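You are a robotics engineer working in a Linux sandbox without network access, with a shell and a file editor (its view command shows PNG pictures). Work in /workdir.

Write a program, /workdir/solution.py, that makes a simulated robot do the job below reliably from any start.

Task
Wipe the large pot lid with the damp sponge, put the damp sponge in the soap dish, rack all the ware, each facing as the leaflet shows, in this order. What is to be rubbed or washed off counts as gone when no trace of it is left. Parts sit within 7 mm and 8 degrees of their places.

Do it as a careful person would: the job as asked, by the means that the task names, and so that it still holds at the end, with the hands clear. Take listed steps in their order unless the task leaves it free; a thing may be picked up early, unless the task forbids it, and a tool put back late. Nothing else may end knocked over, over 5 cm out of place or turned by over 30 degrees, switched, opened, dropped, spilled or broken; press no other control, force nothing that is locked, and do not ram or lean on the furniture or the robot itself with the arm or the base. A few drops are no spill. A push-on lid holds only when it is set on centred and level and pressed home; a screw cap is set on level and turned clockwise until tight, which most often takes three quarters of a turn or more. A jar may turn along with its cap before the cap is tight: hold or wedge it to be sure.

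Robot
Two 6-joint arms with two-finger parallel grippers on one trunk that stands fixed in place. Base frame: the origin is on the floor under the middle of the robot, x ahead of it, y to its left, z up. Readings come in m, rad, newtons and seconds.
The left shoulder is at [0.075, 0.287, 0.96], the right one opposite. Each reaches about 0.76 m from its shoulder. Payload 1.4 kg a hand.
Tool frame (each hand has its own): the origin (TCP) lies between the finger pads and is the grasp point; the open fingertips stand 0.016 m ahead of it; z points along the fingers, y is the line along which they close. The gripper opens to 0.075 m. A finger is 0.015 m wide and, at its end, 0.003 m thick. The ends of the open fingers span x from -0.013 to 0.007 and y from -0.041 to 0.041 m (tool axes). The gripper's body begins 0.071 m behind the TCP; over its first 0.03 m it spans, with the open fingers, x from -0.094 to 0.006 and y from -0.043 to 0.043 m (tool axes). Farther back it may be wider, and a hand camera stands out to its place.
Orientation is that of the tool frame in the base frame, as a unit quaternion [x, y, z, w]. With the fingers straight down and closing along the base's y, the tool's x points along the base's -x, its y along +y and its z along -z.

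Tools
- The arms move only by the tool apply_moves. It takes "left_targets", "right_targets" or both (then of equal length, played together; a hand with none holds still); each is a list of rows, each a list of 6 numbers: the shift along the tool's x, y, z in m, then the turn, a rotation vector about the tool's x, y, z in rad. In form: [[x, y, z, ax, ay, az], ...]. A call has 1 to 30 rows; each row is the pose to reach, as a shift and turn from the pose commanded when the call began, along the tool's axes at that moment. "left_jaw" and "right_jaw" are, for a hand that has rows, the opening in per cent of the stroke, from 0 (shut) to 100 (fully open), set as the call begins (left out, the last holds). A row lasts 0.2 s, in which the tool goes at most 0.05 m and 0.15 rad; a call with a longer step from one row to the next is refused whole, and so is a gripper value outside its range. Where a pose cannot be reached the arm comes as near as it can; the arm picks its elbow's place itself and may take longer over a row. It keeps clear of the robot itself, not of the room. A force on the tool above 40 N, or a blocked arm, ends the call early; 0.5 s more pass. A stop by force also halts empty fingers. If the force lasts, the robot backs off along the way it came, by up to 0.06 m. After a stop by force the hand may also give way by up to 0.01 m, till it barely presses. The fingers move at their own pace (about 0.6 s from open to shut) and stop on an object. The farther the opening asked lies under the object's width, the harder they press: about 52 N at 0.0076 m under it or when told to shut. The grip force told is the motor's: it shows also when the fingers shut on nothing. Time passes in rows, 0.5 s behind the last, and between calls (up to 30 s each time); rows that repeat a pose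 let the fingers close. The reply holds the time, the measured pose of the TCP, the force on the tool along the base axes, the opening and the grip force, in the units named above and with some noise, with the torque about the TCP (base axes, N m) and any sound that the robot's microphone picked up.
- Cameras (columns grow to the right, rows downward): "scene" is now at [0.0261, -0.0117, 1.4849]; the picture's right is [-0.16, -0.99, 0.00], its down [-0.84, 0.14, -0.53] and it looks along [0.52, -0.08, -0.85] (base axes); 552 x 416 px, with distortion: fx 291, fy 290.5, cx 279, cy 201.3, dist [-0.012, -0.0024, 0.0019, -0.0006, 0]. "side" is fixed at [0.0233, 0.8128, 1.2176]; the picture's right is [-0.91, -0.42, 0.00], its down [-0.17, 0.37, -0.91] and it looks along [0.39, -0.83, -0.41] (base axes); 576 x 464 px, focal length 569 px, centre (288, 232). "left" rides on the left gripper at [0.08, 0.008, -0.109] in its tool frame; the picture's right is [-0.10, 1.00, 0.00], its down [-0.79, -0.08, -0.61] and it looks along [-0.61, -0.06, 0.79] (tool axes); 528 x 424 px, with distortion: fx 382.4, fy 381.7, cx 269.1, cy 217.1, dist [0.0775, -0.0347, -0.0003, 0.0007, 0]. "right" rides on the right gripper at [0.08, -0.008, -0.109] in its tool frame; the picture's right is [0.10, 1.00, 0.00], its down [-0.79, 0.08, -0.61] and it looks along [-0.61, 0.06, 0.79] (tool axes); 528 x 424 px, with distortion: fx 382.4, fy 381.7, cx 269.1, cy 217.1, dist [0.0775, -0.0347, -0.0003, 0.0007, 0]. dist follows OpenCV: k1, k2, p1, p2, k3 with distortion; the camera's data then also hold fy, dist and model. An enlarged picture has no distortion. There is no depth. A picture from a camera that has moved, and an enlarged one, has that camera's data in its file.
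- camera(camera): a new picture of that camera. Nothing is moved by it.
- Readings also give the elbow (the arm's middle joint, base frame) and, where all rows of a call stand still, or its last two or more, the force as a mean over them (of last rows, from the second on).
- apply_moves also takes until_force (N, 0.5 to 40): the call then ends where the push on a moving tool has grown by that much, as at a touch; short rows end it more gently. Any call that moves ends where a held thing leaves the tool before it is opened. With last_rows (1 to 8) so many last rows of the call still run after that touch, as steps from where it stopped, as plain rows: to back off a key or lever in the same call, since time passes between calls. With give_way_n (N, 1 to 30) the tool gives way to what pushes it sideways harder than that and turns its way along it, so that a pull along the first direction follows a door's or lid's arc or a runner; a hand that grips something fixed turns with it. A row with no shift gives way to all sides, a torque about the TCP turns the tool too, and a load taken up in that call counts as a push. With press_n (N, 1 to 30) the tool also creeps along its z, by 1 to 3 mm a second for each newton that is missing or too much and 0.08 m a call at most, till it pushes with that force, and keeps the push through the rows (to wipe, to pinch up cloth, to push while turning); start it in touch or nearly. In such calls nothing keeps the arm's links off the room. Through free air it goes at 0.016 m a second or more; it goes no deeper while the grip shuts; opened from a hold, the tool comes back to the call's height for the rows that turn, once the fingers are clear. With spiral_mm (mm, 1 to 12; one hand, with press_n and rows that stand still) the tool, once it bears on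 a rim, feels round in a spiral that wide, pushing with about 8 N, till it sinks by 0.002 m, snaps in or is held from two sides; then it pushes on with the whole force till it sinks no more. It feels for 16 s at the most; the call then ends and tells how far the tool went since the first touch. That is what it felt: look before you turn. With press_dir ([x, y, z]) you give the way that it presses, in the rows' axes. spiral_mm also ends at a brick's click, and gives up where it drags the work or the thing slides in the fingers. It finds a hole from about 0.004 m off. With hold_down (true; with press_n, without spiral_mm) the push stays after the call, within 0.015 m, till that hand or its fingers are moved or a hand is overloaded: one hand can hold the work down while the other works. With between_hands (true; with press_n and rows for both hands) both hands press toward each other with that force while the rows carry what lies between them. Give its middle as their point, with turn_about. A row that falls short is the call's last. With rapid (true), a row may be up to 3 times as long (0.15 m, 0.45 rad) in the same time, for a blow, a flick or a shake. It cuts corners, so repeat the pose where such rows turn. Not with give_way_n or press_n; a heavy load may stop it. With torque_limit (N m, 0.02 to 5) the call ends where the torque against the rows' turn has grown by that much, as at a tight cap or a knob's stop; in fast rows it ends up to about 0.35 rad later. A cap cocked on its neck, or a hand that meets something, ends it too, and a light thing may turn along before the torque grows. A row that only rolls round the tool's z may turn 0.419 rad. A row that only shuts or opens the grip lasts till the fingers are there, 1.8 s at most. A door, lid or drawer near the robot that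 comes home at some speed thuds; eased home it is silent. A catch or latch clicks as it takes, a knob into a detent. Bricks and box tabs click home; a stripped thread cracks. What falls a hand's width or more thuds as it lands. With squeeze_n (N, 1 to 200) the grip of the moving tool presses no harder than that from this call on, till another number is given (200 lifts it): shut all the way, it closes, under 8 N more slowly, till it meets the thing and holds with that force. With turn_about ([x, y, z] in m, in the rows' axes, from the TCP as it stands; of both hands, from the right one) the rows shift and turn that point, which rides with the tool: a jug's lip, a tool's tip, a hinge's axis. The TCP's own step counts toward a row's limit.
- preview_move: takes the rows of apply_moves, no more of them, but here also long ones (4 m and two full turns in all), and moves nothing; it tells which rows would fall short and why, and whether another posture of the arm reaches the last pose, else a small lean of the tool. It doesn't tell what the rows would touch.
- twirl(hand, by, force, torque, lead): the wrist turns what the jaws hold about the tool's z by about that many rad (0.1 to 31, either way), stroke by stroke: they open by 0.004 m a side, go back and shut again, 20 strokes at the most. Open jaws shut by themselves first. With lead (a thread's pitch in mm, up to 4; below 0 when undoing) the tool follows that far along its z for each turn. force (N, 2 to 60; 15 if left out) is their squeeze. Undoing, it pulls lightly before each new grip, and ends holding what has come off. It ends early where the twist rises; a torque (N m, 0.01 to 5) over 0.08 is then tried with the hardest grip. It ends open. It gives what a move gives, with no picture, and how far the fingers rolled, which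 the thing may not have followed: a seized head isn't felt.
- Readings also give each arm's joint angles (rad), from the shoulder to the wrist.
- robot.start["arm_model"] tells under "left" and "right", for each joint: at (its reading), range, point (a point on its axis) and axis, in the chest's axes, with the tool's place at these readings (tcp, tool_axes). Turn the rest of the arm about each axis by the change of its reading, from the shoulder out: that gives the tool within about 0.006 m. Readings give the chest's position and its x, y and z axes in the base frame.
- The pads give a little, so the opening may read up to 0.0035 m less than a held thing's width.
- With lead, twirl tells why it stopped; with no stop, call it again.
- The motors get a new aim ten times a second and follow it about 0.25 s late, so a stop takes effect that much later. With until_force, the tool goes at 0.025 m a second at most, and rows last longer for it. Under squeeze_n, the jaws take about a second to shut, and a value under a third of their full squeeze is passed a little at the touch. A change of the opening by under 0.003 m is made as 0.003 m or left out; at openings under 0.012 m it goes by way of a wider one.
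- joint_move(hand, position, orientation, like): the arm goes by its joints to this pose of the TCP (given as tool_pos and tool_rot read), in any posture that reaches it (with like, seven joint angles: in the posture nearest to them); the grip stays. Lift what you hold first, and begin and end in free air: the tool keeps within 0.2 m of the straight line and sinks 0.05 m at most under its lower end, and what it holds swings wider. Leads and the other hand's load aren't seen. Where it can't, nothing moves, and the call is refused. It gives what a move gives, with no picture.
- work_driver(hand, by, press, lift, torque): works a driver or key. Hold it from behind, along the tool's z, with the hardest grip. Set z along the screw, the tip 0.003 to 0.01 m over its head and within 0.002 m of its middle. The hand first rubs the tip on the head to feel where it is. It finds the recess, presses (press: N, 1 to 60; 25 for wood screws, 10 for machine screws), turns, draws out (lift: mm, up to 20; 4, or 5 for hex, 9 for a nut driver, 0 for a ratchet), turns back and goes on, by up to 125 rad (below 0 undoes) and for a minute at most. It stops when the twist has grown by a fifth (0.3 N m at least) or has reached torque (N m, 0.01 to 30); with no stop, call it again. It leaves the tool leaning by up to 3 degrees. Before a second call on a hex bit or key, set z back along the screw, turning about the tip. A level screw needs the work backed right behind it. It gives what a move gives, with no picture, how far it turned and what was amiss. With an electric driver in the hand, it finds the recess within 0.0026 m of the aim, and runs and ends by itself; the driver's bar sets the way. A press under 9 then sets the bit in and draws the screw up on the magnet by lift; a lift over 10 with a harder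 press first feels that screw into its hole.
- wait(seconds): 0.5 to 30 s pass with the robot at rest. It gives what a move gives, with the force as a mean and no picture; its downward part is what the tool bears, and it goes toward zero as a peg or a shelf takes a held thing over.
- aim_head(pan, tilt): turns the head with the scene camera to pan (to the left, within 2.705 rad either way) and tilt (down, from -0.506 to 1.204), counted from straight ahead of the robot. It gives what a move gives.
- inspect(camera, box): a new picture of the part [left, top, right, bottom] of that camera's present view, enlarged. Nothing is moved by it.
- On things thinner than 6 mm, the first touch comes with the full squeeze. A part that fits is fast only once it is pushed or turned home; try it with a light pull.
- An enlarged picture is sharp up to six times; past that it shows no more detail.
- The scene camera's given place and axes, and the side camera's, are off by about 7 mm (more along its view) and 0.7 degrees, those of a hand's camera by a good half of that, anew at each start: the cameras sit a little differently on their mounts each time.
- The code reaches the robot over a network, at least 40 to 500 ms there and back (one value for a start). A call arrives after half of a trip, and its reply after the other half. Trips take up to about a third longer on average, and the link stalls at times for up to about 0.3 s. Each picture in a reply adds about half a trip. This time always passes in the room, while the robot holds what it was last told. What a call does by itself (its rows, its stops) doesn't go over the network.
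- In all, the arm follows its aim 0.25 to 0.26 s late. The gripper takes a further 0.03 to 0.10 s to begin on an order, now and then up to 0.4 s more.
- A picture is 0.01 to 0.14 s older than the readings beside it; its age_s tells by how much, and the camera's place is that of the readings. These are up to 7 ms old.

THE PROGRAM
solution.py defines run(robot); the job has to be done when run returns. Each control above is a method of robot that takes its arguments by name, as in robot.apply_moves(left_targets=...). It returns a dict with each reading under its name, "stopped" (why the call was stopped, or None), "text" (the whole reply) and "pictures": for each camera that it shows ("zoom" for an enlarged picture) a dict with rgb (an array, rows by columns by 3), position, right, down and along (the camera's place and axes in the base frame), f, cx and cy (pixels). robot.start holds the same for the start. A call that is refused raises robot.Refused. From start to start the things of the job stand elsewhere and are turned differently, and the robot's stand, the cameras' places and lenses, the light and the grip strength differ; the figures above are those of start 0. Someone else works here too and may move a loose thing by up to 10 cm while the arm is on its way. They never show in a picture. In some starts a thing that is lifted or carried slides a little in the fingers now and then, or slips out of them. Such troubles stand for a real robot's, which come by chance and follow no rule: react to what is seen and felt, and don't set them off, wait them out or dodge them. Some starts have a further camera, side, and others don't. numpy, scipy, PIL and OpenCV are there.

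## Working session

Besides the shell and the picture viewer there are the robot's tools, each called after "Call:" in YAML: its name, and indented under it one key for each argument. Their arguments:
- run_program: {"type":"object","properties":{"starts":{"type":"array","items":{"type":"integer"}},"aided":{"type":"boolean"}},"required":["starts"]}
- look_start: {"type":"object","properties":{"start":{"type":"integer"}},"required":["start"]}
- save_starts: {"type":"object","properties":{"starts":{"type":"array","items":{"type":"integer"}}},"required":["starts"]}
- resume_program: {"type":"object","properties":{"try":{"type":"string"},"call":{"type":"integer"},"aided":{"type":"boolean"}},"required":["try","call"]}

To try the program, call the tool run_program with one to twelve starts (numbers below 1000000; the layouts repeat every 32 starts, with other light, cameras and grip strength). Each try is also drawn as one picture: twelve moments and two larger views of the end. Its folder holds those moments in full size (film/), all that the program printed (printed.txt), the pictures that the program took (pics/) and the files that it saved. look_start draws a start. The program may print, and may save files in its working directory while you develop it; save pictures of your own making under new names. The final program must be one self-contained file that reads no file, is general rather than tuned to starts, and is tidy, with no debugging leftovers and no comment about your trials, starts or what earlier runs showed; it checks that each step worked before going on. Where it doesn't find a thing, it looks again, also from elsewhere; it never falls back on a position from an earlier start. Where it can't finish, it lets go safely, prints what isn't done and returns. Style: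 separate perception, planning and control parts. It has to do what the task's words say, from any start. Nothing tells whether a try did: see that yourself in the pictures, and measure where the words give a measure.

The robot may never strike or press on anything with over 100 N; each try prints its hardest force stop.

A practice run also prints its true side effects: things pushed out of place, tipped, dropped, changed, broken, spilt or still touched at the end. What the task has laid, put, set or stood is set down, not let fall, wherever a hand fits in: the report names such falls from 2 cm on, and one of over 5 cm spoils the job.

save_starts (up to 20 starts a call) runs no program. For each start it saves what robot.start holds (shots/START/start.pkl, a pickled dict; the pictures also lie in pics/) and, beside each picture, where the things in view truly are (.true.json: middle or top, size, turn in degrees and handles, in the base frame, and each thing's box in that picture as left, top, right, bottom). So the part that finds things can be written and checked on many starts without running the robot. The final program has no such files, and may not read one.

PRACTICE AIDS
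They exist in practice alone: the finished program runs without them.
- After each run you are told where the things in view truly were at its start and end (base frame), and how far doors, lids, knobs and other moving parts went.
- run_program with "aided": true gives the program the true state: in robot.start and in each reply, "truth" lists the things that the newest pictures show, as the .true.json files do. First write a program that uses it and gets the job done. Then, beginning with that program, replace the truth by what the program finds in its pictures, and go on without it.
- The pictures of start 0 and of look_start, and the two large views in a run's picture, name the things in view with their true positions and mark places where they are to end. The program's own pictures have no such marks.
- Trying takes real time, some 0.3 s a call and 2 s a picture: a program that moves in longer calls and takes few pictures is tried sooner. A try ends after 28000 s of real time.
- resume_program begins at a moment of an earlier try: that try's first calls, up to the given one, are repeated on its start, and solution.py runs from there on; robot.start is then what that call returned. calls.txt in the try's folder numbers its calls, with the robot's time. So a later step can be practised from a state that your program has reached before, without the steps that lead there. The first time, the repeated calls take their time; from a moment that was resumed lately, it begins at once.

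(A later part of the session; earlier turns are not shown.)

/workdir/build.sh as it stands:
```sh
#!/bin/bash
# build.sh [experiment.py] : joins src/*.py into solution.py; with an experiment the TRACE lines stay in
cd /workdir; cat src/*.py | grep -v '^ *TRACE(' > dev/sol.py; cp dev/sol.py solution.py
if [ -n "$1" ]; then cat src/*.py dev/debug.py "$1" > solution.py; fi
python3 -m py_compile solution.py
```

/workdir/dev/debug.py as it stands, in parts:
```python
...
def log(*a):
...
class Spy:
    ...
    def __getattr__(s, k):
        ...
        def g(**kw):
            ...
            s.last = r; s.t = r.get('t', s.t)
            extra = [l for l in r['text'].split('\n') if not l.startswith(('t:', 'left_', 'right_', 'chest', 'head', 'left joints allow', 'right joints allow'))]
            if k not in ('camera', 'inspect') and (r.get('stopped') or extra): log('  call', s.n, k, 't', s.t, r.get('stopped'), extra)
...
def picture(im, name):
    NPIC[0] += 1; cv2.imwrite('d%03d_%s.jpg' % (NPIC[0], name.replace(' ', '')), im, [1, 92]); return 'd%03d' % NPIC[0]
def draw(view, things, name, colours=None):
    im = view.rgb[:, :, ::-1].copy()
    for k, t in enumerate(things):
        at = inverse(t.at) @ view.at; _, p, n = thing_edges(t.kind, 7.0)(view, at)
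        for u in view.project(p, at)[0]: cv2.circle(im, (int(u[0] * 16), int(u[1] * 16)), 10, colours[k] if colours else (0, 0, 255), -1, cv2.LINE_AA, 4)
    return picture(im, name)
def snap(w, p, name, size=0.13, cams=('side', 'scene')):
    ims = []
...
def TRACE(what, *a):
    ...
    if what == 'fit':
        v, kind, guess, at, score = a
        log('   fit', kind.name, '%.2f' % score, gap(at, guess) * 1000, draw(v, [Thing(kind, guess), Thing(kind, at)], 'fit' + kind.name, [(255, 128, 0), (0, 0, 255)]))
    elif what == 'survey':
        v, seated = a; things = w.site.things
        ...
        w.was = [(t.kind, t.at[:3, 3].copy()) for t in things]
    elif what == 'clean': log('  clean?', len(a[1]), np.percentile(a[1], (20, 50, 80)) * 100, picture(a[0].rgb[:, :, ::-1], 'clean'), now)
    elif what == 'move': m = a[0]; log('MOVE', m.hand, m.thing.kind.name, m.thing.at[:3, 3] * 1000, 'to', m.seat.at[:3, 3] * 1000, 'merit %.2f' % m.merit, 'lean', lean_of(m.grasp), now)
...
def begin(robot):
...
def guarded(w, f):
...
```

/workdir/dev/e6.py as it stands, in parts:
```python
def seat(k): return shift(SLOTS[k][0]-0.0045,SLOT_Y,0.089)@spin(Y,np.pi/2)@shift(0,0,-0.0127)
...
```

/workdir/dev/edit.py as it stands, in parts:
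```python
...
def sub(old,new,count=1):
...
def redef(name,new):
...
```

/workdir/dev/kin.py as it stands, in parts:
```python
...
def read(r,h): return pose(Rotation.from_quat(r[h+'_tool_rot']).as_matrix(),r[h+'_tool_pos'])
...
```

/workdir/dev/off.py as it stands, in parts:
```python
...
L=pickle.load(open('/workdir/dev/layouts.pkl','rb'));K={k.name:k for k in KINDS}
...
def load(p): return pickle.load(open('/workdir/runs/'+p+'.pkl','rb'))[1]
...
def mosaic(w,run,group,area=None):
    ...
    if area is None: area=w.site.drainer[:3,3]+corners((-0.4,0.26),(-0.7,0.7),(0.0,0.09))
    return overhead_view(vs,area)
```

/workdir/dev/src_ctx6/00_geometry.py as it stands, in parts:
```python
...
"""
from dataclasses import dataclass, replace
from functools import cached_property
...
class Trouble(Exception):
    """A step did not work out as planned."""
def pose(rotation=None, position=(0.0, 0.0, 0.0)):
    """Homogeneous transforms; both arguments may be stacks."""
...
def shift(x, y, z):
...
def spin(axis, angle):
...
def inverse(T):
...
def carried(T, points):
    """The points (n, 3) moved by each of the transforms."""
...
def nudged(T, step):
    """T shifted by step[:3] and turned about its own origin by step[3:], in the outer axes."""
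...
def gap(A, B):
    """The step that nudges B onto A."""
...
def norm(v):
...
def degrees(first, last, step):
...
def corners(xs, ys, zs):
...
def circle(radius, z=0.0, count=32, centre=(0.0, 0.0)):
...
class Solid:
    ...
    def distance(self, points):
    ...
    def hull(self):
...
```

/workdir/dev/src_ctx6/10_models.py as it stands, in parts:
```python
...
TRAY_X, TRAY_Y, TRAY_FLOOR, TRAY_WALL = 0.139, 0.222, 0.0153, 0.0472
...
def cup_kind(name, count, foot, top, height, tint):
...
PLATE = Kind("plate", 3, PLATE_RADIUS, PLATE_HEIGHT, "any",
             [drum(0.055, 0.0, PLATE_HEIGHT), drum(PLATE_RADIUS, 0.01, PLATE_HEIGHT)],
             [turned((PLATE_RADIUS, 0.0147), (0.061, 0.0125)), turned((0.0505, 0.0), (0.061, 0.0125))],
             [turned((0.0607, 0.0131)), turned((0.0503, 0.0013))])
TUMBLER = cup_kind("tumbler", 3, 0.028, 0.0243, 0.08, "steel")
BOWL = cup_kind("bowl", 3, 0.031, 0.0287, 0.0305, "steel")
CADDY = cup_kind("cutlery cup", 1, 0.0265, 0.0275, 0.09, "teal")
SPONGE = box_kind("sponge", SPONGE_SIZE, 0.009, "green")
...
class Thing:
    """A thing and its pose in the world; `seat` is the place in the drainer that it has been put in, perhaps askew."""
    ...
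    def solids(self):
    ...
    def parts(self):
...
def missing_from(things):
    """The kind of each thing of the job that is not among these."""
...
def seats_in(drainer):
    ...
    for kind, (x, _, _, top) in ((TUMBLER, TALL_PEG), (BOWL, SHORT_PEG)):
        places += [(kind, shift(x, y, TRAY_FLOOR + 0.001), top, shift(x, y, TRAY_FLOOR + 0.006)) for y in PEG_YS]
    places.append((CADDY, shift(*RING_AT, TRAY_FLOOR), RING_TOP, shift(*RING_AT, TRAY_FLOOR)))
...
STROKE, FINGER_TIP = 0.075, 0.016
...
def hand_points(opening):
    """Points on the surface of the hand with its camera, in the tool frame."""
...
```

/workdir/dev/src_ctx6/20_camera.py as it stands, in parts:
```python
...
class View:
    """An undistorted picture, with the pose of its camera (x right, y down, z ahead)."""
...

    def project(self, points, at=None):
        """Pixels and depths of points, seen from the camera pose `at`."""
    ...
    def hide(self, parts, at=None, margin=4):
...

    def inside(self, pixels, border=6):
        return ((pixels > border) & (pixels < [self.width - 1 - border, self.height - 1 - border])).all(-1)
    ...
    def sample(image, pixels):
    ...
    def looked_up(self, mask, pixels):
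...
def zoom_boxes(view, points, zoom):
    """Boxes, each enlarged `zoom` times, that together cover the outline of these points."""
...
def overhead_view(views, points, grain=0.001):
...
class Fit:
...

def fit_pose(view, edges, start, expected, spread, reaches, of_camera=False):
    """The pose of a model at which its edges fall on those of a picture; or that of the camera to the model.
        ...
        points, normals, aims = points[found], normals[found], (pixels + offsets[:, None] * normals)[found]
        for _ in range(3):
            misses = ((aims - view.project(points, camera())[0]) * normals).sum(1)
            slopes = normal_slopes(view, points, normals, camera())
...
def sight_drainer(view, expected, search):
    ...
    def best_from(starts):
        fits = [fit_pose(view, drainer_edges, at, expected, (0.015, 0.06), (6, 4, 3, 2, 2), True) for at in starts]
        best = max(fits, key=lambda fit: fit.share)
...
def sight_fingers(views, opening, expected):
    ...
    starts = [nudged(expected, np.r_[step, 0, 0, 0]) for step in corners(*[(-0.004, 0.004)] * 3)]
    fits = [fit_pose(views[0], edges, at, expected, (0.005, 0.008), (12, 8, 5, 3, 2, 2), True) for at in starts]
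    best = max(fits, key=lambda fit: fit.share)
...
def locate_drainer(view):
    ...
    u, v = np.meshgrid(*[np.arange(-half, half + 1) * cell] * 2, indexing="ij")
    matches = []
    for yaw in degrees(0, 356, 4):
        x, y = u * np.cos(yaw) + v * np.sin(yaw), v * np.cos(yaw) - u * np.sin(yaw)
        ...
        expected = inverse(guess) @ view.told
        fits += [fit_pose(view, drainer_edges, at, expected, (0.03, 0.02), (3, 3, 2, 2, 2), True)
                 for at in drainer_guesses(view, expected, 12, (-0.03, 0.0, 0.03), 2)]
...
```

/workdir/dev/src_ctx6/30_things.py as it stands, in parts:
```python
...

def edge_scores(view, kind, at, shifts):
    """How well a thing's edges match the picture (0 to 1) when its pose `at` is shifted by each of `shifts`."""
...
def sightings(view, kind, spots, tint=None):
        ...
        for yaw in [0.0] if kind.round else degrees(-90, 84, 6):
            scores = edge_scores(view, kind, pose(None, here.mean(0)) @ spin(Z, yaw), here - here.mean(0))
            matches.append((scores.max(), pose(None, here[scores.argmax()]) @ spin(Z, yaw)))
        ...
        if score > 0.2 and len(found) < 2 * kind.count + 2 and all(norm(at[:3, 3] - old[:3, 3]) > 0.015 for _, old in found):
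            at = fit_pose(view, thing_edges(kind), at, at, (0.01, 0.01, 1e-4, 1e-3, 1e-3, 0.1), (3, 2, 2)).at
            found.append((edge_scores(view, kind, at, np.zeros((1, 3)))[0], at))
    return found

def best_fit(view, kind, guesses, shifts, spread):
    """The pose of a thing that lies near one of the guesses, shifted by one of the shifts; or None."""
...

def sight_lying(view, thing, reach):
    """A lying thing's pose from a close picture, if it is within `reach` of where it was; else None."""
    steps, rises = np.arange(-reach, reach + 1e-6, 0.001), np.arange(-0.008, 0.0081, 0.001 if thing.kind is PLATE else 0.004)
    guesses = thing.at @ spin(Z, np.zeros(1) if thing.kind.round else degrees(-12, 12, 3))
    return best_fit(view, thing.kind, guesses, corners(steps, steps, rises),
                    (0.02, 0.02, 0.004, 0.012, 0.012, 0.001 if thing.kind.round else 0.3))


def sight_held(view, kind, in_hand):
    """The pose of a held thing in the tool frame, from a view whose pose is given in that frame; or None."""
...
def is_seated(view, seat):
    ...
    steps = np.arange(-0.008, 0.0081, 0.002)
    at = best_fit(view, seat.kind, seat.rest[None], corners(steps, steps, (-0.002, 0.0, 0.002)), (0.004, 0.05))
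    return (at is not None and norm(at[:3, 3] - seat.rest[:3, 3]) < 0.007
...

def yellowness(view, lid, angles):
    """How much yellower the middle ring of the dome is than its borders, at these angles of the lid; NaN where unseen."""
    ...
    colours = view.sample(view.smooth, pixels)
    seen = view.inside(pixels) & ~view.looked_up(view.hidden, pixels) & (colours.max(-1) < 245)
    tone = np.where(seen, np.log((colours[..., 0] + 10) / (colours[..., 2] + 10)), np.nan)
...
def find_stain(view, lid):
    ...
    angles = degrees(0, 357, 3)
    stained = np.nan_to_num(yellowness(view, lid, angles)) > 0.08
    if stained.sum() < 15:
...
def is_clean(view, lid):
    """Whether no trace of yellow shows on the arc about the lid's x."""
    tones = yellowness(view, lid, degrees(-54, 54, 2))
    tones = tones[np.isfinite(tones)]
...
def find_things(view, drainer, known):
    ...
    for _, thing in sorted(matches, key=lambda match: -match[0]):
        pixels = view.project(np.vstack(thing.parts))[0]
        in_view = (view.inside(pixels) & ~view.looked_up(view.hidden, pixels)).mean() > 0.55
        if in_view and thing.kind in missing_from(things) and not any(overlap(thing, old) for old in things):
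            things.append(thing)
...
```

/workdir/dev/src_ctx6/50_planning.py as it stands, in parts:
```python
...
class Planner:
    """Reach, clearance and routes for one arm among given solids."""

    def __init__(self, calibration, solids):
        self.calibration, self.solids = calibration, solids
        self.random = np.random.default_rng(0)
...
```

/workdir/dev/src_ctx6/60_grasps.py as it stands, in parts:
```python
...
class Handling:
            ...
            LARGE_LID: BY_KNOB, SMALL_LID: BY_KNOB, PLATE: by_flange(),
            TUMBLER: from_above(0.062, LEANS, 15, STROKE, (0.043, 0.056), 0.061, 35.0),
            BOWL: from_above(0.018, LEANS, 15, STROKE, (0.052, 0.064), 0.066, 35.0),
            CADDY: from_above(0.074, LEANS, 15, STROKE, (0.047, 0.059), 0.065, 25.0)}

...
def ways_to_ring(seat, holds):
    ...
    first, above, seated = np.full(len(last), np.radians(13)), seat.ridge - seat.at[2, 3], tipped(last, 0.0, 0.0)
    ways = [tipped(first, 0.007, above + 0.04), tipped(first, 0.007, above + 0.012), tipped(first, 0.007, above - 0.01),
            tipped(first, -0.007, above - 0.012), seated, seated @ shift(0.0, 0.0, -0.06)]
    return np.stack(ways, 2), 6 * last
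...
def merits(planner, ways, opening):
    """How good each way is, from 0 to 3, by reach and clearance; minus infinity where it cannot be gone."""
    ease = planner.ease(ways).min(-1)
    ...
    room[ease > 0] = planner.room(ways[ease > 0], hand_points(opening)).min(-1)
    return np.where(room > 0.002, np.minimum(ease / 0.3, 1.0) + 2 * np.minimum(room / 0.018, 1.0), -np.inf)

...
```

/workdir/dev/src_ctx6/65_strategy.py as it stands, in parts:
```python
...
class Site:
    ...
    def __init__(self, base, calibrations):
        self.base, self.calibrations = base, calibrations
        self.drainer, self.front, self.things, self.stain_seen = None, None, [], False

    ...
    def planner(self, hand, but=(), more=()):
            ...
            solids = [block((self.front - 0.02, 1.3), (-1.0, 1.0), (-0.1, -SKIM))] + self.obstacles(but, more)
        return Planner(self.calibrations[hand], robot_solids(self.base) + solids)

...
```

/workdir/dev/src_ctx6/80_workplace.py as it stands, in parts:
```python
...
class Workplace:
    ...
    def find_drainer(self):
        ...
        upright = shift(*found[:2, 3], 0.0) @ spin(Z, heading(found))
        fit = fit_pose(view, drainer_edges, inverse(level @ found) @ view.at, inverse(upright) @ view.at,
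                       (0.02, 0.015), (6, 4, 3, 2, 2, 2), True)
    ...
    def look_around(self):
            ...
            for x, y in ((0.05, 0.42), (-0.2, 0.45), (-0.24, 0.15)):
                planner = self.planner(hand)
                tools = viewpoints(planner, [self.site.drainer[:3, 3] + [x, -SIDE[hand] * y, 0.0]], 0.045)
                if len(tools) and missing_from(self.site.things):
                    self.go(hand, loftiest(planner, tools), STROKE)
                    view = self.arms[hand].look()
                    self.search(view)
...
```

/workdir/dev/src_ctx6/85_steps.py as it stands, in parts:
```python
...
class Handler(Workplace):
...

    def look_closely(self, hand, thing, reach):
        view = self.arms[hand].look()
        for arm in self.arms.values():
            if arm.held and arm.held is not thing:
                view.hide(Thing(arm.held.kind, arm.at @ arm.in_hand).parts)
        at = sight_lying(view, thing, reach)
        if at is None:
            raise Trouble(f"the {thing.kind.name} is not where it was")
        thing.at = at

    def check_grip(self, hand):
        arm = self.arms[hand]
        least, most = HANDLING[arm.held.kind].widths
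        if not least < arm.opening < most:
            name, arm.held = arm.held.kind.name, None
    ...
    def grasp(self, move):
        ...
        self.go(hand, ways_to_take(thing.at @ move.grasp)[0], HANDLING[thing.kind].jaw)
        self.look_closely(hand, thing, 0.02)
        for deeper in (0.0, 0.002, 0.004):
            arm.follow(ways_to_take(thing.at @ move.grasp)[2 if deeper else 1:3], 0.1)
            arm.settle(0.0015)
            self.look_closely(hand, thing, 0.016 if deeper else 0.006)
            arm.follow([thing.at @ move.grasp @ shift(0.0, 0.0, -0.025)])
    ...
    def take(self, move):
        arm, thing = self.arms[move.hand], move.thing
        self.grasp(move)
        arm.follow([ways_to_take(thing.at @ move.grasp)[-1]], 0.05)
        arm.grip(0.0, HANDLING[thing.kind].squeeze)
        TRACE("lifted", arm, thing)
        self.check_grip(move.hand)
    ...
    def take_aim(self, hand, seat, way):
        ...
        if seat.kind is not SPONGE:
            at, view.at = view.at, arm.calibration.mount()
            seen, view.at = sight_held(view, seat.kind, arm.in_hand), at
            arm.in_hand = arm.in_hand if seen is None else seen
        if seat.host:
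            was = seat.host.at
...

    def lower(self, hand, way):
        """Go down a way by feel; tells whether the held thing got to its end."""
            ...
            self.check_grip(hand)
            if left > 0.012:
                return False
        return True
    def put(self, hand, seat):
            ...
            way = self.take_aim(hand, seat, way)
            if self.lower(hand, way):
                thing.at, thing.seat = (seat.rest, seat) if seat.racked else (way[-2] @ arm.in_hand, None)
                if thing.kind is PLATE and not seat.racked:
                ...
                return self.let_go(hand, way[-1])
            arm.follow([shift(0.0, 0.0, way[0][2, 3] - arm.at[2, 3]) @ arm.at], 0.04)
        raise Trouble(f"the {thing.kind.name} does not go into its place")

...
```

View /workdir/pics/m.png

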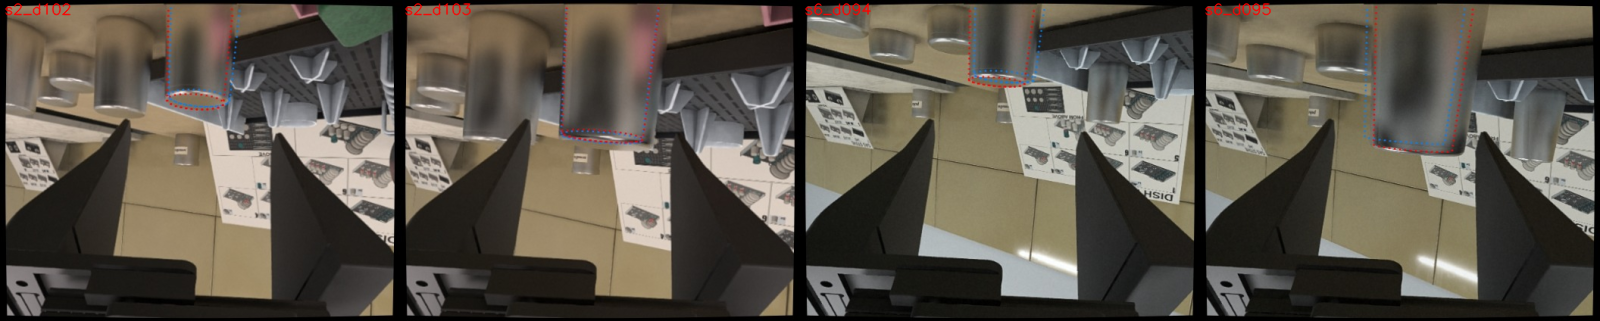

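```bash
cd /workdir/dev && cat > e1.py <<'P'
from edit import *
# ---- cup sizes
sub('''TUMBLER = cup_kind("tumbler", 3, 0.028, 0.0243, 0.08, "steel")
BOWL = cup_kind("bowl", 3, 0.031, 0.0287, 0.0305, "steel")
CADDY = cup_kind("cutlery cup", 1, 0.0265, 0.0275, 0.09, "teal")''','''TUMBLER = cup_kind("tumbler", 3, 0.0293, 0.0243, 0.084, "steel")
BOWL = cup_kind("bowl", 3, 0.0327, 0.0285, 0.0343, "steel")
CADDY = cup_kind("cutlery cup", 1, 0.0275, 0.0285, 0.09, "teal")''')
sub('shift(x, y, TRAY_FLOOR + 0.001), top, shift(x, y, TRAY_FLOOR + 0.006))','shift(x, y, TRAY_FLOOR), top, shift(x, y, TRAY_FLOOR))')
sub('from_above(0.062, LEANS, 15, STROKE, (0.043, 0.056), 0.061, 35.0)','from_above(0.064, LEANS, 15, STROKE, (0.043, 0.057), 0.062, 40.0)')
sub('from_above(0.018, LEANS, 15, STROKE, (0.052, 0.064), 0.066, 35.0)','from_above(0.021, LEANS, 15, STROKE, (0.052, 0.066), 0.069, 40.0)')
sub('from_above(0.074, LEANS, 15, STROKE, (0.047, 0.059), 0.065, 25.0)','from_above(0.072, LEANS, 15, STROKE, (0.047, 0.06), 0.066, 40.0)')
sub('''    ways = [tipped(first, 0.007, above + 0.04), tipped(first, 0.007, above + 0.012), tipped(first, 0.007, above - 0.01),
            tipped(first, -0.007, above - 0.012), seated, seated @ shift(0.0, 0.0, -0.06)]''','''    ways = [tipped(first, 0.005, above + 0.04), tipped(first, 0.005, above + 0.012), tipped(first, 0.005, above - 0.008),
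            tipped(first, -0.008, above - 0.011), tipped((first + last) / 2, -0.004, above - 0.02), seated, seated @ shift(0.0, 0.0, -0.06)]''')
# ---- fitting in several views
redef('fit_pose','''
def edge_matches(view, edges, at, reach):
    """How many edge points a model has in a picture; of those that find an edge: the points, their normals and its pixels."""
    image, points, normals = edges(view, at)
    if not len(points):
        return 0, points, normals, normals
    pixels = view.project(points, at)[0]
    offsets, found = strongest_edges(view, image, pixels, normals, reach, 5.0)
    return len(points), points[found], normals[found], (pixels + offsets[:, None] * normals)[found]


def fit_pose(views, edges, start, expected, spread, reaches, of_camera=False):
    """The pose of a model at which its edges fall on those of pictures; or that of one camera to the model.

    edges(view, at) gives the image to search, the model's edge points and their normals.
    spread tells how far the pose may well lie from `expected` (three shifts, three turns).
    A model may look half a pixel fatter or thinner than it is, so its size tells little about its distance.
    """
    prior, fitted = np.diag(np.repeat(spread, 6 // len(spread)) ** -2.0), start

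    def camera(view):
        return fitted if of_camera else inverse(fitted) @ view.at

    def linearised(view, _, points, normals, aims):
        slopes = normal_slopes(view, points, normals, camera(view))
        rows = (np.c_[-slopes, np.cross(slopes, points - fitted[:3, 3])] if of_camera
                else np.c_[slopes @ fitted[:3, :3].T, np.cross(points, slopes) @ fitted[:3, :3].T])
        misses = ((aims - view.project(points, camera(view))[0]) * normals).sum(1)
        weights = 0.3 / (1 + (misses / (0.3 * reach)) ** 2)
        fatness = 0.0 if of_camera else weights @ rows / (weights.sum() + 0.5 ** -2)
        return rows, weights[:, None] * (rows - fatness), misses

    for reach in reaches:
        matches = [(view, *edge_matches(view, edges, camera(view), reach)) for view in views]
        sought = sum(match[1] for match in matches)
        if sought < 20:
            return Fit(start, np.zeros((6, 6)), 0.0, 0)
        for _ in range(3):
            rows, weighted, misses = (np.concatenate(column) for column in zip(*(linearised(*match) for match in matches)))
            information = weighted.T @ rows
            fitted = nudged(fitted, np.linalg.solve(information + prior, weighted.T @ misses - prior @ gap(fitted, expected)))
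    agree = int((np.abs(misses) < 0.5 * reaches[-1]).sum())
    return Fit(fitted, information, agree / sought, agree)
''')
sub('fits = [fit_pose(view, drainer_edges, at, expected, (0.015','fits = [fit_pose([view], drainer_edges, at, expected, (0.015')
sub('fit_pose(views[0], edges,','fit_pose(views[:1], edges,')
sub('fits += [fit_pose(view, drainer_edges','fits += [fit_pose([view], drainer_edges')
sub('fit = fit_pose(view, drainer_edges, inverse(level','fit = fit_pose([view], drainer_edges, inverse(level')
sub('''    def inside(self, pixels''','''    def shows(self, parts):
        """The share of these parts' corners that lie in the open picture."""
        pixels = self.project(np.vstack(parts))[0]
        return (self.inside(pixels) & ~self.looked_up(self.hidden, pixels)).mean()

    def inside(self, pixels''')
redef('thing_edges','''
def thing_edges(kind, on_table=True, step=3.0):
    """The edge model of a kind of thing, for fit_pose.  On the table a plate's foot merges with its shadow."""
    def edges(view, at):
        found = [outline(view, kind.parts[:1] if kind is PLATE and on_table else kind.parts, at, step), inner_edges(view, kind, at, step)]
        if kind.tint == "black" and at[2, 3] > 0:
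            found.append(outline(view, kind.parts[-1:], at, step / 2))
        points, normals = (np.vstack(column) for column in zip(*found))
        keep = ~view.looked_up(view.hidden, view.project(points, at)[0])
        return view.smooth, points[keep], normals[keep]
    return edges
''')
redef('edge_scores','''
def edge_scores(views, edges, at, shifts=np.zeros((1, 3))):
    """How well a model's edges match pictures (0 to 1) when its pose `at` is shifted by each of `shifts`."""
    sums, count = np.zeros(len(shifts)), 0
    for view in views:
        _, points, normals = edges(view, inverse(at) @ view.at)
        if len(points) >= 20:
            pick = np.linspace(0, len(points) - 1, min(len(points), 90)).astype(int)
            (nx, ny), points = normals[pick].T, carried(at, points[pick])
            grain = np.vstack([view.sample(view.grain, view.project(points + shifts[k:k + 5000, None])[0])
                               for k in range(0, len(shifts), 5000)])
            sums, count = sums + grain[..., 0] @ (nx * nx - ny * ny) + grain[..., 1] @ (2 * nx * ny), count + len(pick)
    return sums / max(count, 1)
''')
sub('''    matches = []
    for cell in range(len(cells)):''','''    matches, edges = [], thing_edges(kind)
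    for cell in range(len(cells)):''')
sub('scores = edge_scores(view, kind, pose(None, here','scores = edge_scores([view], edges, pose(None, here')
sub('''fit_pose(view, thing_edges(kind), at, at, (0.01, 0.01, 1e-4, 1e-3, 1e-3, 0.1), (3, 2, 2)).at
            found.append((edge_scores(view, kind, at, np.zeros((1, 3)))[0], at))''','''fit_pose([view], edges, at, at, (0.01, 0.01, 1e-4, 1e-3, 1e-3, 0.1), (3, 2, 2)).at
            found.append((edge_scores([view], edges, at)[0], at))''')
redef('best_fit','''
def best_fit(views, edges, expected, guesses, shifts, spread):
    """The pose of a model near one of the guesses, shifted by one of the shifts; or None.  The expected pose is favoured."""
    off = np.hypot(0.05 * norm(gap(guesses, expected)[:, None, 3:]), norm(shifts))
    scores = np.array([edge_scores(views, edges, at, shifts) for at in guesses]) + 0.22 * np.exp(-0.5 * (off / 0.008) ** 2)
    guess, step = np.unravel_index(scores.argmax(), scores.shape)
    at = fit_pose(views, edges, pose(None, shifts[step]) @ guesses[guess], guesses[guess], spread, (4, 3, 2, 2)).at
    score = edge_scores(views, edges, at)[0]
    TRACE("fit", views, edges, expected, at, score)
    return at if score > 0.35 else None
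''')
redef('sight_lying','''
def sight_lying(view, thing, reach):
    """A lying thing's pose from a close picture, if it is within `reach` of where it was; else None."""
    steps, rises = np.linspace(-2 * reach, 2 * reach, 41), np.arange(-0.008, 0.0081, 0.001 if thing.kind is PLATE else 0.004)
    guesses = thing.at @ spin(Z, np.zeros(1) if thing.kind.round else degrees(-12, 12, 3))
    at = best_fit([view], thing_edges(thing.kind), thing.at, guesses, corners(steps, steps, rises),
                  (0.005, 0.005, 0.004, 0.012, 0.012, 0.001 if thing.kind.round else 0.3))
    return at if at is not None and norm(at[:2, 3] - thing.at[:2, 3]) < reach else None
''')
redef('sight_held','''
def sight_held(views, kind, in_hand):
    """The pose of a held thing in the tool frame, from views whose poses are given in that frame; or None."""
    steps, pinch = np.arange(-0.014, 0.0141, 0.001), shift(0.0, 0.0, 0.012 if kind is PLATE else 0.006)
    tilts = spin(X, degrees(-16, 16, 4) if kind is PLATE else np.zeros(1))
    guesses = (pinch @ tilts[:, None] @ spin(Y, degrees(-24, 24, 3)) @ inverse(pinch) @ in_hand).reshape(-1, 4, 4)
    shifts = corners(steps[10:-10], (0.0,), steps[10:-10]) if kind is PLATE else corners(steps, (0.0,), steps)
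    return best_fit(views, thing_edges(kind, False), in_hand, guesses, shifts, (0.004, 0.001, 0.004, 0.02, 0.02, 0.01))
''')
sub('at = best_fit(view, seat.kind, seat.rest[None], corners(steps, steps, (-0.002, 0.0, 0.002)), (0.004, 0.05))',
    'at = best_fit([view], thing_edges(seat.kind, False), seat.rest, seat.rest[None], corners(steps, steps, (-0.002, 0.0, 0.002)), (0.004, 0.05))')
sub('''        pixels = view.project(np.vstack(thing.parts))[0]
        in_view = (view.inside(pixels) & ~view.looked_up(view.hidden, pixels)).mean() > 0.55
        if in_view and thing.kind''','''        if view.shows(thing.parts) > 0.55 and thing.kind''')
# ---- clean
sub('def yellowness(view, lid, angles):','def yellowness(view, lid, angles, glare):')
sub('(colours.max(-1) < 245)','(colours.max(-1) < glare)')
sub('np.nan_to_num(yellowness(view, lid, angles))','np.nan_to_num(yellowness(view, lid, angles, 245))')
sub('tones = yellowness(view, lid, degrees(-54, 54, 2))','tones = yellowness(view, lid, degrees(-54, 54, 2), np.inf)')
# ---- mishaps
sub('''    """Reach, clearance and routes for one arm among given solids."""

    def __init__(self, calibration, solids):
        self.calibration, self.solids = calibration, solids''','''    """Reach, clearance and routes for one arm among given solids; mishaps are tool poses at which something failed."""

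    def __init__(self, calibration, solids, mishaps=()):
        self.calibration, self.solids, self.mishaps = calibration, solids, mishaps''')
sub('''    return np.where(room > 0.002, np.minimum(ease / 0.3, 1.0) + 2 * np.minimum(room / 0.018, 1.0), -np.inf)''',
'''    failures = sum((norm(((ways - T) * [0.04, 0.04, 0.04, 1.0]).reshape(ways.shape[:-2] + (16,))) < 0.012).any(-1) for T in planner.mishaps)
    return np.where(room > 0.002, np.minimum(ease / 0.3, 1.0) + 2 * np.minimum(room / 0.018, 1.0) - 0.6 * failures, -np.inf)''')
sub('''from 0 to 3, by reach and clearance; minus''','''up to 3, by reach, clearance and past failures; minus''')
sub('''        self.drainer, self.front, self.things, self.stain_seen = None, None, [], False''','''        self.drainer, self.front, self.things, self.stain_seen, self.mishaps = None, None, [], False, []''')
sub('robot_solids(self.base) + solids)','robot_solids(self.base) + solids, self.mishaps)')
# ---- scene zoom
redef('overhead','''
    def enlarged(self, box):
        view = View(self.robot.inspect(camera="scene", box=box)["pictures"]["zoom"])
        view.at = self.scene.at @ inverse(self.scene.told) @ view.told
        return view

    def overhead(self, area):
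        """A sharp view of an area, joined from enlarged pictures of the scene camera."""
        return overhead_view([self.enlarged(box) for box in zoom_boxes(self.scene, area, 4)], area)

    def around(self, point):
        """An enlarged picture of the scene camera about a point, with the arms masked out."""
        view = self.enlarged(zoom_boxes(self.scene, point + circle(0.04), 4)[0])
        for arm in self.arms.values():
            view.hide([solid.hull() for solid in arm_solids(arm.calibration, arm.q, arm.opening)])
        return view
''')
redef('look_closely','''
    def look_closely(self, hand, thing, reach):
        """Update a lying thing's pose from the hand's camera, unless too little of it shows."""
        view = self.arms[hand].look()
        carried_ = {arm.held: Thing(arm.held.kind, arm.at @ arm.in_hand) for arm in self.arms.values() if arm.held}
        for other in (carried_.get(other, other) for other in self.site.things if other is not thing):
            if view.project(other.at[:3, 3])[1] < view.project(thing.at[:3, 3])[1]:
                view.hide(other.parts)
        if view.shows(thing.parts) > 0.1:
            at = sight_lying(view, thing, reach)
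            if at is None:
                raise Trouble(f"the {thing.kind.name} is not where it was")
            thing.at = at
''')
sub('''        self.look_closely(hand, thing, 0.02)
        for deeper''','''        self.look_closely(hand, thing, 0.014)
        for deeper''')
sub('0.016 if deeper else 0.006)','0.014 if deeper else 0.008)')
sub('''        arm, thing = self.arms[move.hand], move.thing
        self.grasp(move)
''','''        arm, thing = self.arms[move.hand], move.thing
        self.site.mishaps.append(thing.at @ move.grasp)
        self.grasp(move)
        self.site.mishaps.pop()
''')
sub('''            at, view.at = view.at, arm.calibration.mount()
            seen, view.at = sight_held(view, seat.kind, arm.in_hand), at
            arm.in_hand = arm.in_hand if seen is None else seen
''','''            views = [view, self.around((arm.at @ arm.in_hand)[:3, 3])]
            seen = sight_held([view.seen_from(arm.at) for view in views], seat.kind, arm.in_hand)
            arm.in_hand = arm.in_hand if seen is None else seen
''')
sub('''    def project(self, points''','''    def seen_from(self, frame):
        """The same picture with its camera's pose given in another frame."""
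        view = copy(self)
        view.at = inverse(frame) @ self.at
        return view

    def project(self, points''')
sub('from dataclasses import','from copy import copy\nfrom dataclasses import')
sub('def lower(self, hand, way):','def lower(self, hand, seat, way):')
sub('            if left > 0.012:\n                return False','            if left > (0.025 if seat.kind is PLATE and not seat.racked else 0.012):\n                return False')
sub('''        for _ in range(3):
            way = self.way_to(hand, seat)''','''        for _ in range(4):
            way = self.way_to(hand, seat)''')
sub('''            if self.lower(hand, way):
''','''            planner = self.planner(hand)
            if planner.ease(way).min() < -0.1 or planner.room(way, hand_points(arm.opening)).min() < -0.002:
                continue
            if self.lower(hand, seat, way):
''')
sub('''            arm.follow([shift(0.0, 0.0, way[0][2, 3] - arm.at[2, 3]) @ arm.at], 0.04)
''','''            self.site.mishaps.append(way[-2])
            arm.follow([shift(0.0, 0.0, way[0][2, 3] - arm.at[2, 3]) @ arm.at], 0.04)
''')
P
python3 e1.py && python3 - <<'P'
s=open('/workdir/dev/debug.py').read()
old=s[s.index("def draw("):s.index("def snap(")]
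s=s.replace(old,'''def drawn(view, models, colours=None):
    im = view.rgb[:, :, ::-1].copy()
    for k, (edges, at) in enumerate(models):
        at = inverse(at) @ view.at; _, p, n = edges(view, at)
        for u in view.project(p[::2], at)[0]: cv2.circle(im, (int(u[0] * 16), int(u[1] * 16)), 10, colours[k] if colours else (0, 0, 255), -1, cv2.LINE_AA, 4)
    return im
def draw(view, things, name): return picture(drawn(view, [(thing_edges(t.kind), t.at) for t in things]), name)
def packed(v): return dict(jpg=cv2.imencode('.jpg', v.rgb, [1, 95])[1], hidden=cv2.imencode('.png', v.hidden)[1], focal=v.focal, centre=v.centre, at=v.at)
def unpacked(d):
    v = View.__new__(View); v.rgb = cv2.imdecode(d['jpg'], 1); v.hidden = cv2.imdecode(d['hidden'], 0); v.focal, v.centre, v.at = d['focal'], d['centre'], d['at']
    v.height, v.width = v.hidden.shape; v.told = v.at; v.smooth = cv2.GaussianBlur(v.rgb.astype(np.float32), (0, 0), 0.7); return v
''')
old=s[s.index("        v, kind, guess, at, score = a"):s.index("    elif what == 'survey'")]
s=s.replace(old,'''        vs, edges, guess, at, score = a; kind = next(c.cell_contents for c in edges.__closure__ if isinstance(c.cell_contents, Kind)); why = sys._getframe(2).f_code.co_name[-4:]
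        ims = [drawn(v, [(edges, guess), (edges, at)], [(255, 128, 0), (0, 0, 255)]) for v in vs]
        if why == 'ated': u = np.clip(vs[0].project(guess[:3, 3])[0].astype(int) - 150, 0, None); ims = [ims[0][u[1]:u[1] + 300, u[0]:u[0] + 300]]
        name = picture(np.hstack([i[:416] for i in ims]), why + kind.name)
        if why != 'ated': pickle.dump(dict(views=[packed(v) for v in vs], kind=kind.name, guess=guess, at=at, score=score), open('%s_%s%s.pkl' % (name, why, kind.name.replace(' ', '')), 'wb'))
        log('   fit', why, kind.name, '%.2f' % score, gap(at, guess) * 1000, name)
''')
s=s.replace("np.percentile(a[1], (20, 50, 80)) * 100,","np.percentile(a[1], (20, 50, 80)) * 100 if len(a[1]) else '',")
s=s.replace("extra = [l for l","extra = [l[:90] for l")
open('/workdir/dev/debug.py','w').write(s)
P
cat > /workdir/dev/rackonly.py <<'P'
def run(robot):
    w = begin(robot); w.wiped = True; guarded(w, w.do)
P
cd /workdir && ./build.sh dev/rackonly.py && cat dev/off.py | head -50
```

```text
from sol import *
import pickle,time,json,sys,types
import sol as _s
np.set_printoptions(precision=2,suppress=True,linewidth=200)
L=pickle.load(open('/workdir/dev/layouts.pkl','rb'));K={k.name:k for k in KINDS}
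ST=pickle.load(open('/workdir/shots/0/start.pkl','rb'));FR=pickle.load(open('/workdir/dev/fronts.pkl','rb'))
Kind.__repr__=lambda s:s.name
class R: start=ST
def world(s):
    w=Job(R);t=w.site;t.drainer=L[s][0];t.front=FR[s];t.things=[Thing(K[n],at) for n,at in L[s][1]];w.seats=seats_in(t.drainer)
    for h,a in w.arms.items(): a.q=a.aim=a.calibration.joints(PARKED[h])[0]
    return w
_m=types.ModuleType('solx');sys.modules['solx']=_m
_m.__dict__.update({k:v for k,v in _s.__dict__.items() if isinstance(v,type)});_m._kind=lambda n:K[n]
def load(p): return pickle.load(open('/workdir/runs/'+p+'.pkl','rb'))[1]
def pic(run,name):
    p=json.load(open(f'/workdir/runs/{run}/pics/{name}.json'));p['rgb']=cv2.imread(f'/workdir/runs/{run}/pics/{name}.png')[:,:,::-1];return View(p)
def dots(im,v,P,c,k=1,r=1):
    for u in v.project(P)[0]: cv2.circle(im,(int((u[0]+.5)*k*16-8),int((u[1]+.5)*k*16-8)),int(16*r),c,-1,cv2.LINE_AA,4)
def lean_of(g): return round(float(np.degrees(angle_between(g[:3,2],-Z))))
import glob,os
def names(run,cam):
    return sorted((int(os.path.basename(f).split('_')[0]),os.path.basename(f)[:-5]) for f in glob.glob(f'/workdir/runs/{run}/pics/*_{cam}.json'))
def handpic(w,run,name):
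    h=name.split('_')[1];v=pic(run,name);c=w.arms[h].calibration
    q=backward(h,v.told@inverse(c.nominal_mount))[0];v.at=c.tool(q)@c.mount();v.q=q;return v
def surveys(run):
    "groups of consecutive scene zooms"
    ns=[n for n in names(run,'zoom')];gs=[]
    for k,n in ns:
        if gs and gs[-1][-1][0]==k-1: gs[-1].append((k,n))
        else: gs.append([(k,n)])
    return [[n for _,n in g] for g in gs if len(g)>8]
def mosaic(w,run,group,area=None):
    vs=[pic(run,n) for n in group]
    for v in vs: v.at=w.scene.at@inverse(w.scene.told)@v.told
    if area is None: area=w.site.drainer[:3,3]+corners((-0.4,0.26),(-0.7,0.7),(0.0,0.09))
    return overhead_view(vs,area)
```

```bash
cd /workdir/dev && python3 - <<'P'
from edit import *
sub('point + circle(0.04), 4)','point + circle(0.07), 4)')
P
cd /workdir && ./build.sh dev/rackonly.py && cd dev && ls && python3 - <<'P'
from off import *
M=pickle.load(open('mos.pkl','rb'));print(type(M),len(M));k=list(M)[0] if isinstance(M,dict) else 0;print(type(M[k]),[type(x) for x in M[k]] if isinstance(M[k],(tuple,list)) else list(M[k]) if isinstance(M[k],dict) else '')
P
```

```text
__pycache__
a.txt
b.txt
debug.py
dry.py
e1.py
e10.py
e2.py
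e3.py
e4.py
e5.py
e6.py
e7.py
e8.py
e9.py
edit.py
fronts.pkl
full.py
gviews.pkl
kin.py
layouts.pkl
mk_mos.py
mkposes.py
mkposes2.py
mos.pkl
occ.npy
off.py
par.py
pinch.py
plan0.py
poses.pkl
poses2.pkl
rack.py
rackm.py
rackonly.py
racks.pkl
sol.py
sol_dry.py
src_ctx5
src_ctx6
t1.py
t10.py
t11.py
t12.py
t13.py
t14.py
t15.py
t16.py
t17.py
t18.py
t19.py
t2.py
t20.py
t21.py
t22.py
t23.py
t24.py
t25.py
t26.py
t27.py
t28.py
t29.py
t3.py
t30.py
t31.py
t32.py
t33.py
t34.py
t4.py
t5.py
t6.py
t7.py
t8.py
t9.py
u.py
views0.pkl
views1.pkl
vis.py
zooms.pkl
<class 'dict'> 32
<class 'tuple'> [<class 'numpy.ndarray'>, <class 'dict'>, <class 'numpy.ndarray'>]
```

```bash
cd /workdir/dev && grep -l mos.pkl *.py; cat mk_mos.py; cat t2.py | head -30
```

```text
mk_mos.py
t16.py
t17.py
t18.py
t24.py
from sol import *
from u import montage
import pickle,glob,time
np.set_printoptions(precision=1,suppress=True,linewidth=200)
out={}
for s in range(32):
    d=pickle.load(open(glob.glob(f'../runs/01[234]_start{s}/data.pkl')[0],'rb'))
    R=d['R'];D=shift(R[0,3],R[1,3],0)@spin(Z,heading(R));fix=shift(0,0,-R[2,3])
    vs=[View(p) for p in d['tiles']]
    for v in vs: v.at=fix@v.told
    t=time.time()
    m=overhead_view(vs,carried(D,corners((-0.17,0.17),(-0.25,0.25),(0,0.07))))
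    ex=inverse(D)@m.at
    f=fit_camera([m],drainer_edges,inverse(fix@R)@m.at,ex,(0.02,0.015),(6,4,3,2,2,2))
    R2=inverse(fix)@m.at@inverse(f.at)
    D=shift(R2[0,3],R2[1,3],0)@spin(Z,heading(R2));fix=D@inverse(R2)
    for v in vs: v.at=fix@v.told
    m=overhead_view(vs,D[:3,3]+corners((-0.4,0.22),(-0.72,0.72),(0,0.09)))
    print(s,round(f.share,2),f.count,R2[:3,3]*1000,rotvec(R2[:3,:3]@D[:3,:3].T)*1000,np.degrees(heading(D)).round(1),gap(R2,R)*1000,m.rgb.shape,round(time.time()-t,2))
    out[s]=(D,dict(rgb=m.rgb,f=m.focal[0],cx=m.centre[0]+.5,cy=m.centre[1]+.5,position=m.at[:3,3],right=m.at[:3,0],down=m.at[:3,1],along=m.at[:3,2]),m.hidden)
pickle.dump(out,open('mos.pkl','wb'))
montage([out[s][1]['rgb'][:,:,::-1] for s in (1,3,5,18,21,22)],'/workdir/pics/m.png',2,(980,430),(1,3,5,18,21,22))
from off import *
from scipy.optimize import least_squares
R='030_start0';w=load('029_start0/c173');ns=[n for k,n in names(R,'left')]
t=max(w.site.loose(PLATE),key=lambda t:t.at[1,3]);c=w.arms['left'].calibration
def hp(n,op=0.016):
    v=handpic(w,R,n);v.hide(hand_parts(op),c.mount(),4);return v
views=[(hp(n),pose(None,[.005,.001,.003])@t.at) for n in ns[:93:3]]
gs=surveys('029_start0');m=mosaic(w,'029_start0',gs[1])
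for n in gs[1]:
    v=pic('029_start0',n);v.at=w.scene.at@inverse(w.scene.told)@v.told
    for p in w.site.loose(PLATE):
        if v.inside(v.project(carried(p.at,circle(.07,.013)))[0]).mean()>.4: views.append((v,p.at))
print(len(views))
P0=np.array([70.0,13.5,61,12.3,49.5,1.0,50,0.9])/1000   # rim, crest, bottom, base radius, thickness
A=np.arange(180)*np.pi/90
def model(P,cam):
    out=[]
    ring=lambda r,z:np.c_[r*np.cos(A),r*np.sin(A),np.full(len(A),z)]
    rad=np.c_[np.cos(A),np.sin(A),0*A]
    rim=ring(P[0],P[1]);d=cam-rim;near=(d*rad).sum(1)/norm(d)
    rim[:,2]-=P[7]*(near>0)
    out.append((rim,np.ones(len(A),bool)))
    for r,z in ((P[2],P[3]),(P[4],P[5])):
        p=ring(r,z);d=cam-p;out.append((p,(d*(Z-1.05*rad)).sum(1)/norm(d)>0.25))
    p=ring(P[6],0);d=cam-p;out.append((p,d[:,2]/(d*rad).sum(1).clip(1e-6)<0.42))
    return np.vstack([o[0] for o in out]),np.concatenate([o[1] for o in out])
poses=[at for v,at in views];P=P0.copy()
for it,reach in enumerate((4,3,2,1.5,1.5,1.5)):
    obs=[]
    for (v,_),at in zip(views,poses):
```

```bash
cd /workdir/dev && cat > surv.py <<'P'
from off import *
M=pickle.load(open('mos.pkl','rb'));new={}
for s in range(32):
    D,p,h=M[s];v=View(p);v.hidden=h
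    ts=find_things(v,D,[]);old=[Thing(K[n],at) for n,at in L[s][1]]
    d=[min(norm(t.at[:3,3]-o.at[:3,3]) for o in old if o.kind is t.kind) for t in ts]
    sc={k.name[:4]:min(round(edge_scores([v],thing_edges(k),t.at)[0],2) for t in ts if t.kind is k) for k in (TUMBLER,BOWL,CADDY,PLATE) if any(t.kind is k for t in ts)}
    print(s,len(ts),missing_from(ts),'%.1f'%(1000*max(d)),{k:float(x) for k,x in sc.items()},flush=True)
P
(timeout 550 python3 surv.py > a.txt 2>&1 &) ; timeout 550 python3 dry.py all 0 1 6 12 16 21 23 > b.txt 2>&1; cat a.txt b.txt
```

```text
0 14 [] 3.5 {'tumb': 0.71, 'bowl': 0.75, 'cutl': 0.92, 'plat': 0.74}
1 14 [] 3.3 {'tumb': 0.71, 'bowl': 0.71, 'cutl': 0.91, 'plat': 0.74}
2 14 [] 3.1 {'tumb': 0.71, 'bowl': 0.69, 'cutl': 0.9, 'plat': 0.75}
3 14 [] 2.9 {'tumb': 0.75, 'bowl': 0.79, 'cutl': 0.9, 'plat': 0.77}
4 14 [] 3.3 {'tumb': 0.66, 'bowl': 0.7, 'cutl': 0.9, 'plat': 0.68}
5 14 [] 3.4 {'tumb': 0.66, 'bowl': 0.75, 'cutl': 0.9, 'plat': 0.73}
6 14 [] 3.1 {'tumb': 0.74, 'bowl': 0.69, 'cutl': 0.9, 'plat': 0.74}
7 14 [] 3.1 {'tumb': 0.74, 'bowl': 0.8, 'cutl': 0.91, 'plat': 0.7}
8 14 [] 2.9 {'tumb': 0.77, 'bowl': 0.79, 'cutl': 0.91, 'plat': 0.81}
9 14 [] 3.3 {'tumb': 0.71, 'bowl': 0.73, 'cutl': 0.89, 'plat': 0.77}
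10 14 [] 3.5 {'tumb': 0.7, 'bowl': 0.7, 'cutl': 0.91, 'plat': 0.71}
11 14 [] 3.3 {'tumb': 0.7, 'bowl': 0.73, 'cutl': 0.91, 'plat': 0.72}
12 14 [] 3.0 {'tumb': 0.73, 'bowl': 0.8, 'cutl': 0.9, 'plat': 0.75}
13 14 [] 3.1 {'tumb': 0.74, 'bowl': 0.74, 'cutl': 0.91, 'plat': 0.8}
14 14 [] 3.5 {'tumb': 0.73, 'bowl': 0.71, 'cutl': 0.91, 'plat': 0.74}
15 14 [] 3.3 {'tumb': 0.7, 'bowl': 0.77, 'cutl': 0.91, 'plat': 0.73}
16 14 [] 3.6 {'tumb': 0.75, 'bowl': 0.74, 'cutl': 0.91, 'plat': 0.71}
17 14 [] 3.1 {'tumb': 0.73, 'bowl': 0.79, 'cutl': 0.92, 'plat': 0.77}
18 14 [] 3.2 {'tumb': 0.69, 'bowl': 0.69, 'cutl': 0.91, 'plat': 0.77}
19 14 [] 3.0 {'tumb': 0.73, 'bowl': 0.73, 'cutl': 0.9, 'plat': 0.79}
20 14 [] 2.8 {'tumb': 0.69, 'bowl': 0.75, 'cutl': 0.9, 'plat': 0.71}
21 14 [] 3.1 {'tumb': 0.73, 'bowl': 0.73, 'cutl': 0.91, 'plat': 0.71}
22 14 [] 3.1 {'tumb': 0.67, 'bowl': 0.74, 'cutl': 0.91, 'plat': 0.73}
23 14 [] 3.2 {'tumb': 0.71, 'bowl': 0.76, 'cutl': 0.92, 'plat': 0.71}
24 14 [] 3.2 {'tumb': 0.72, 'bowl': 0.75, 'cutl': 0.9, 'plat': 0.73}
25 14 [] 3.1 {'tumb': 0.74, 'bowl': 0.77, 'cutl': 0.91, 'plat': 0.74}
26 14 [] 3.0 {'tumb': 0.7, 'bowl': 0.76, 'cutl': 0.91, 'plat': 0.77}
27 14 [] 2.6 {'tumb': 0.71, 'bowl': 0.76, 'cutl': 0.9, 'plat': 0.76}
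28 14 [] 3.2 {'tumb': 0.76, 'bowl': 0.72, 'cutl': 0.91, 'plat': 0.8}
29 14 [] 3.3 {'tumb': 0.73, 'bowl': 0.73, 'cutl': 0.91, 'plat': 0.75}
30 14 [] 3.2 {'tumb': 0.72, 'bowl': 0.69, 'cutl': 0.89, 'plat': 0.74}
31 14 [] 3.4 {'tumb': 0.72, 'bowl': 0.74, 'cutl': 0.9, 'plat': 0.73}
0 W2.7@37,21/-105/30 Llid>:l3.0 grip2.8 rest spon>:r1.6 (2s) Llid:l2.5 Slid:l2.2 plat:l2.2 tumb:r2.8 tumb:r2.8 tumb:r2.7 bowl:r2.7 plat:r1.6 plat:r2.3 bowl:r2.3 bowl:r2.0 cutl:r2.6 ok 120s
1 W2.0@41,27/-105/30 spon>:l2.2 Llid>:l2.6 spon>:l2.2 grip1.9 rest spon>:l1.7 (2s) Llid:l2.5 Slid>:l2.0 Slid:l2.3 plat:l2.1 plat>:r2.1 plat:r2.2 plat>:r2.2 plat:r2.3 tumb:l2.5 tumb:r2.6 tumb:r2.6 bowl:r2.6 cutl:r1.4 bowl:r2.3 bowl:r2.0 ok 25s
6 W2.0@39,28/-105/30 spon>:l2.3 Llid>:l3.0 spon>:l2.2 grip1.9 rest spon>:l1.7 (2s) Llid:l3.0 Slid:l2.2 plat:l2.2 plat:r1.4 plat:r1.8 tumb:r2.5 bowl:r2.6 bowl:r2.4 cutl:r0.6 tumb:r2.4 tumb:r2.5 bowl:r1.9 ok 18s
12 W2.6@39,29/-105/30 Llid>:l3.0 spon>:l2.0 grip1.9 rest spon>:l1.7 (2s) Llid:l1.4 Slid>:l2.0 Slid:l2.1 plat:l1.8 plat:r1.8 plat>:r2.2 plat:r2.3 tumb:r2.0 tumb:r2.6 bowl:r2.6 tumb:r2.2 bowl:r2.1 cutl:r0.2 bowl:r2.0 ok 31s
16 W2.6@41,26/-105/30 Llid>:l3.0 spon>:l2.2 grip1.9 rest spon>:l1.3 (1s) plat:l1.8 plat:r1.8 plat:r1.9 tumb:r2.6 tumb:r2.6 bowl:r2.6 cutl:r1.4 tumb:r2.2 bowl:r2.3 bowl:r1.9 LEFT ['large lid', 'small lid'] 51s
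21 W2.1@40,19/-105/30 spon>:l2.3 Llid>:l3.0 spon>:l2.2 grip1.9 rest spon>:r1.6 (2s) Slid>:l2.1 Slid:l1.9 plat:l1.5 plat:r2.0 plat>:r2.2 plat:r2.2 tumb:r2.2 bowl:r2.6 bowl:r1.8 cutl:r0.4 tumb:r2.4 tumb:r2.5 bowl:r1.9 LEFT ['large lid'] 45s
23 W2.6@39,29/-105/30 Llid>:l3.0 grip2.8 dish1.5 (2s) Llid:l2.3 Slid>:l2.2 Slid:l2.3 plat:l1.9 plat>:r2.2 plat:r2.2 plat>:r2.2 plat:r2.3 tumb:r2.6 tumb:r2.6 tumb:r2.7 bowl:r2.6 bowl:r2.3 bowl:r2.0 cutl:r1.7 ok 26s
```

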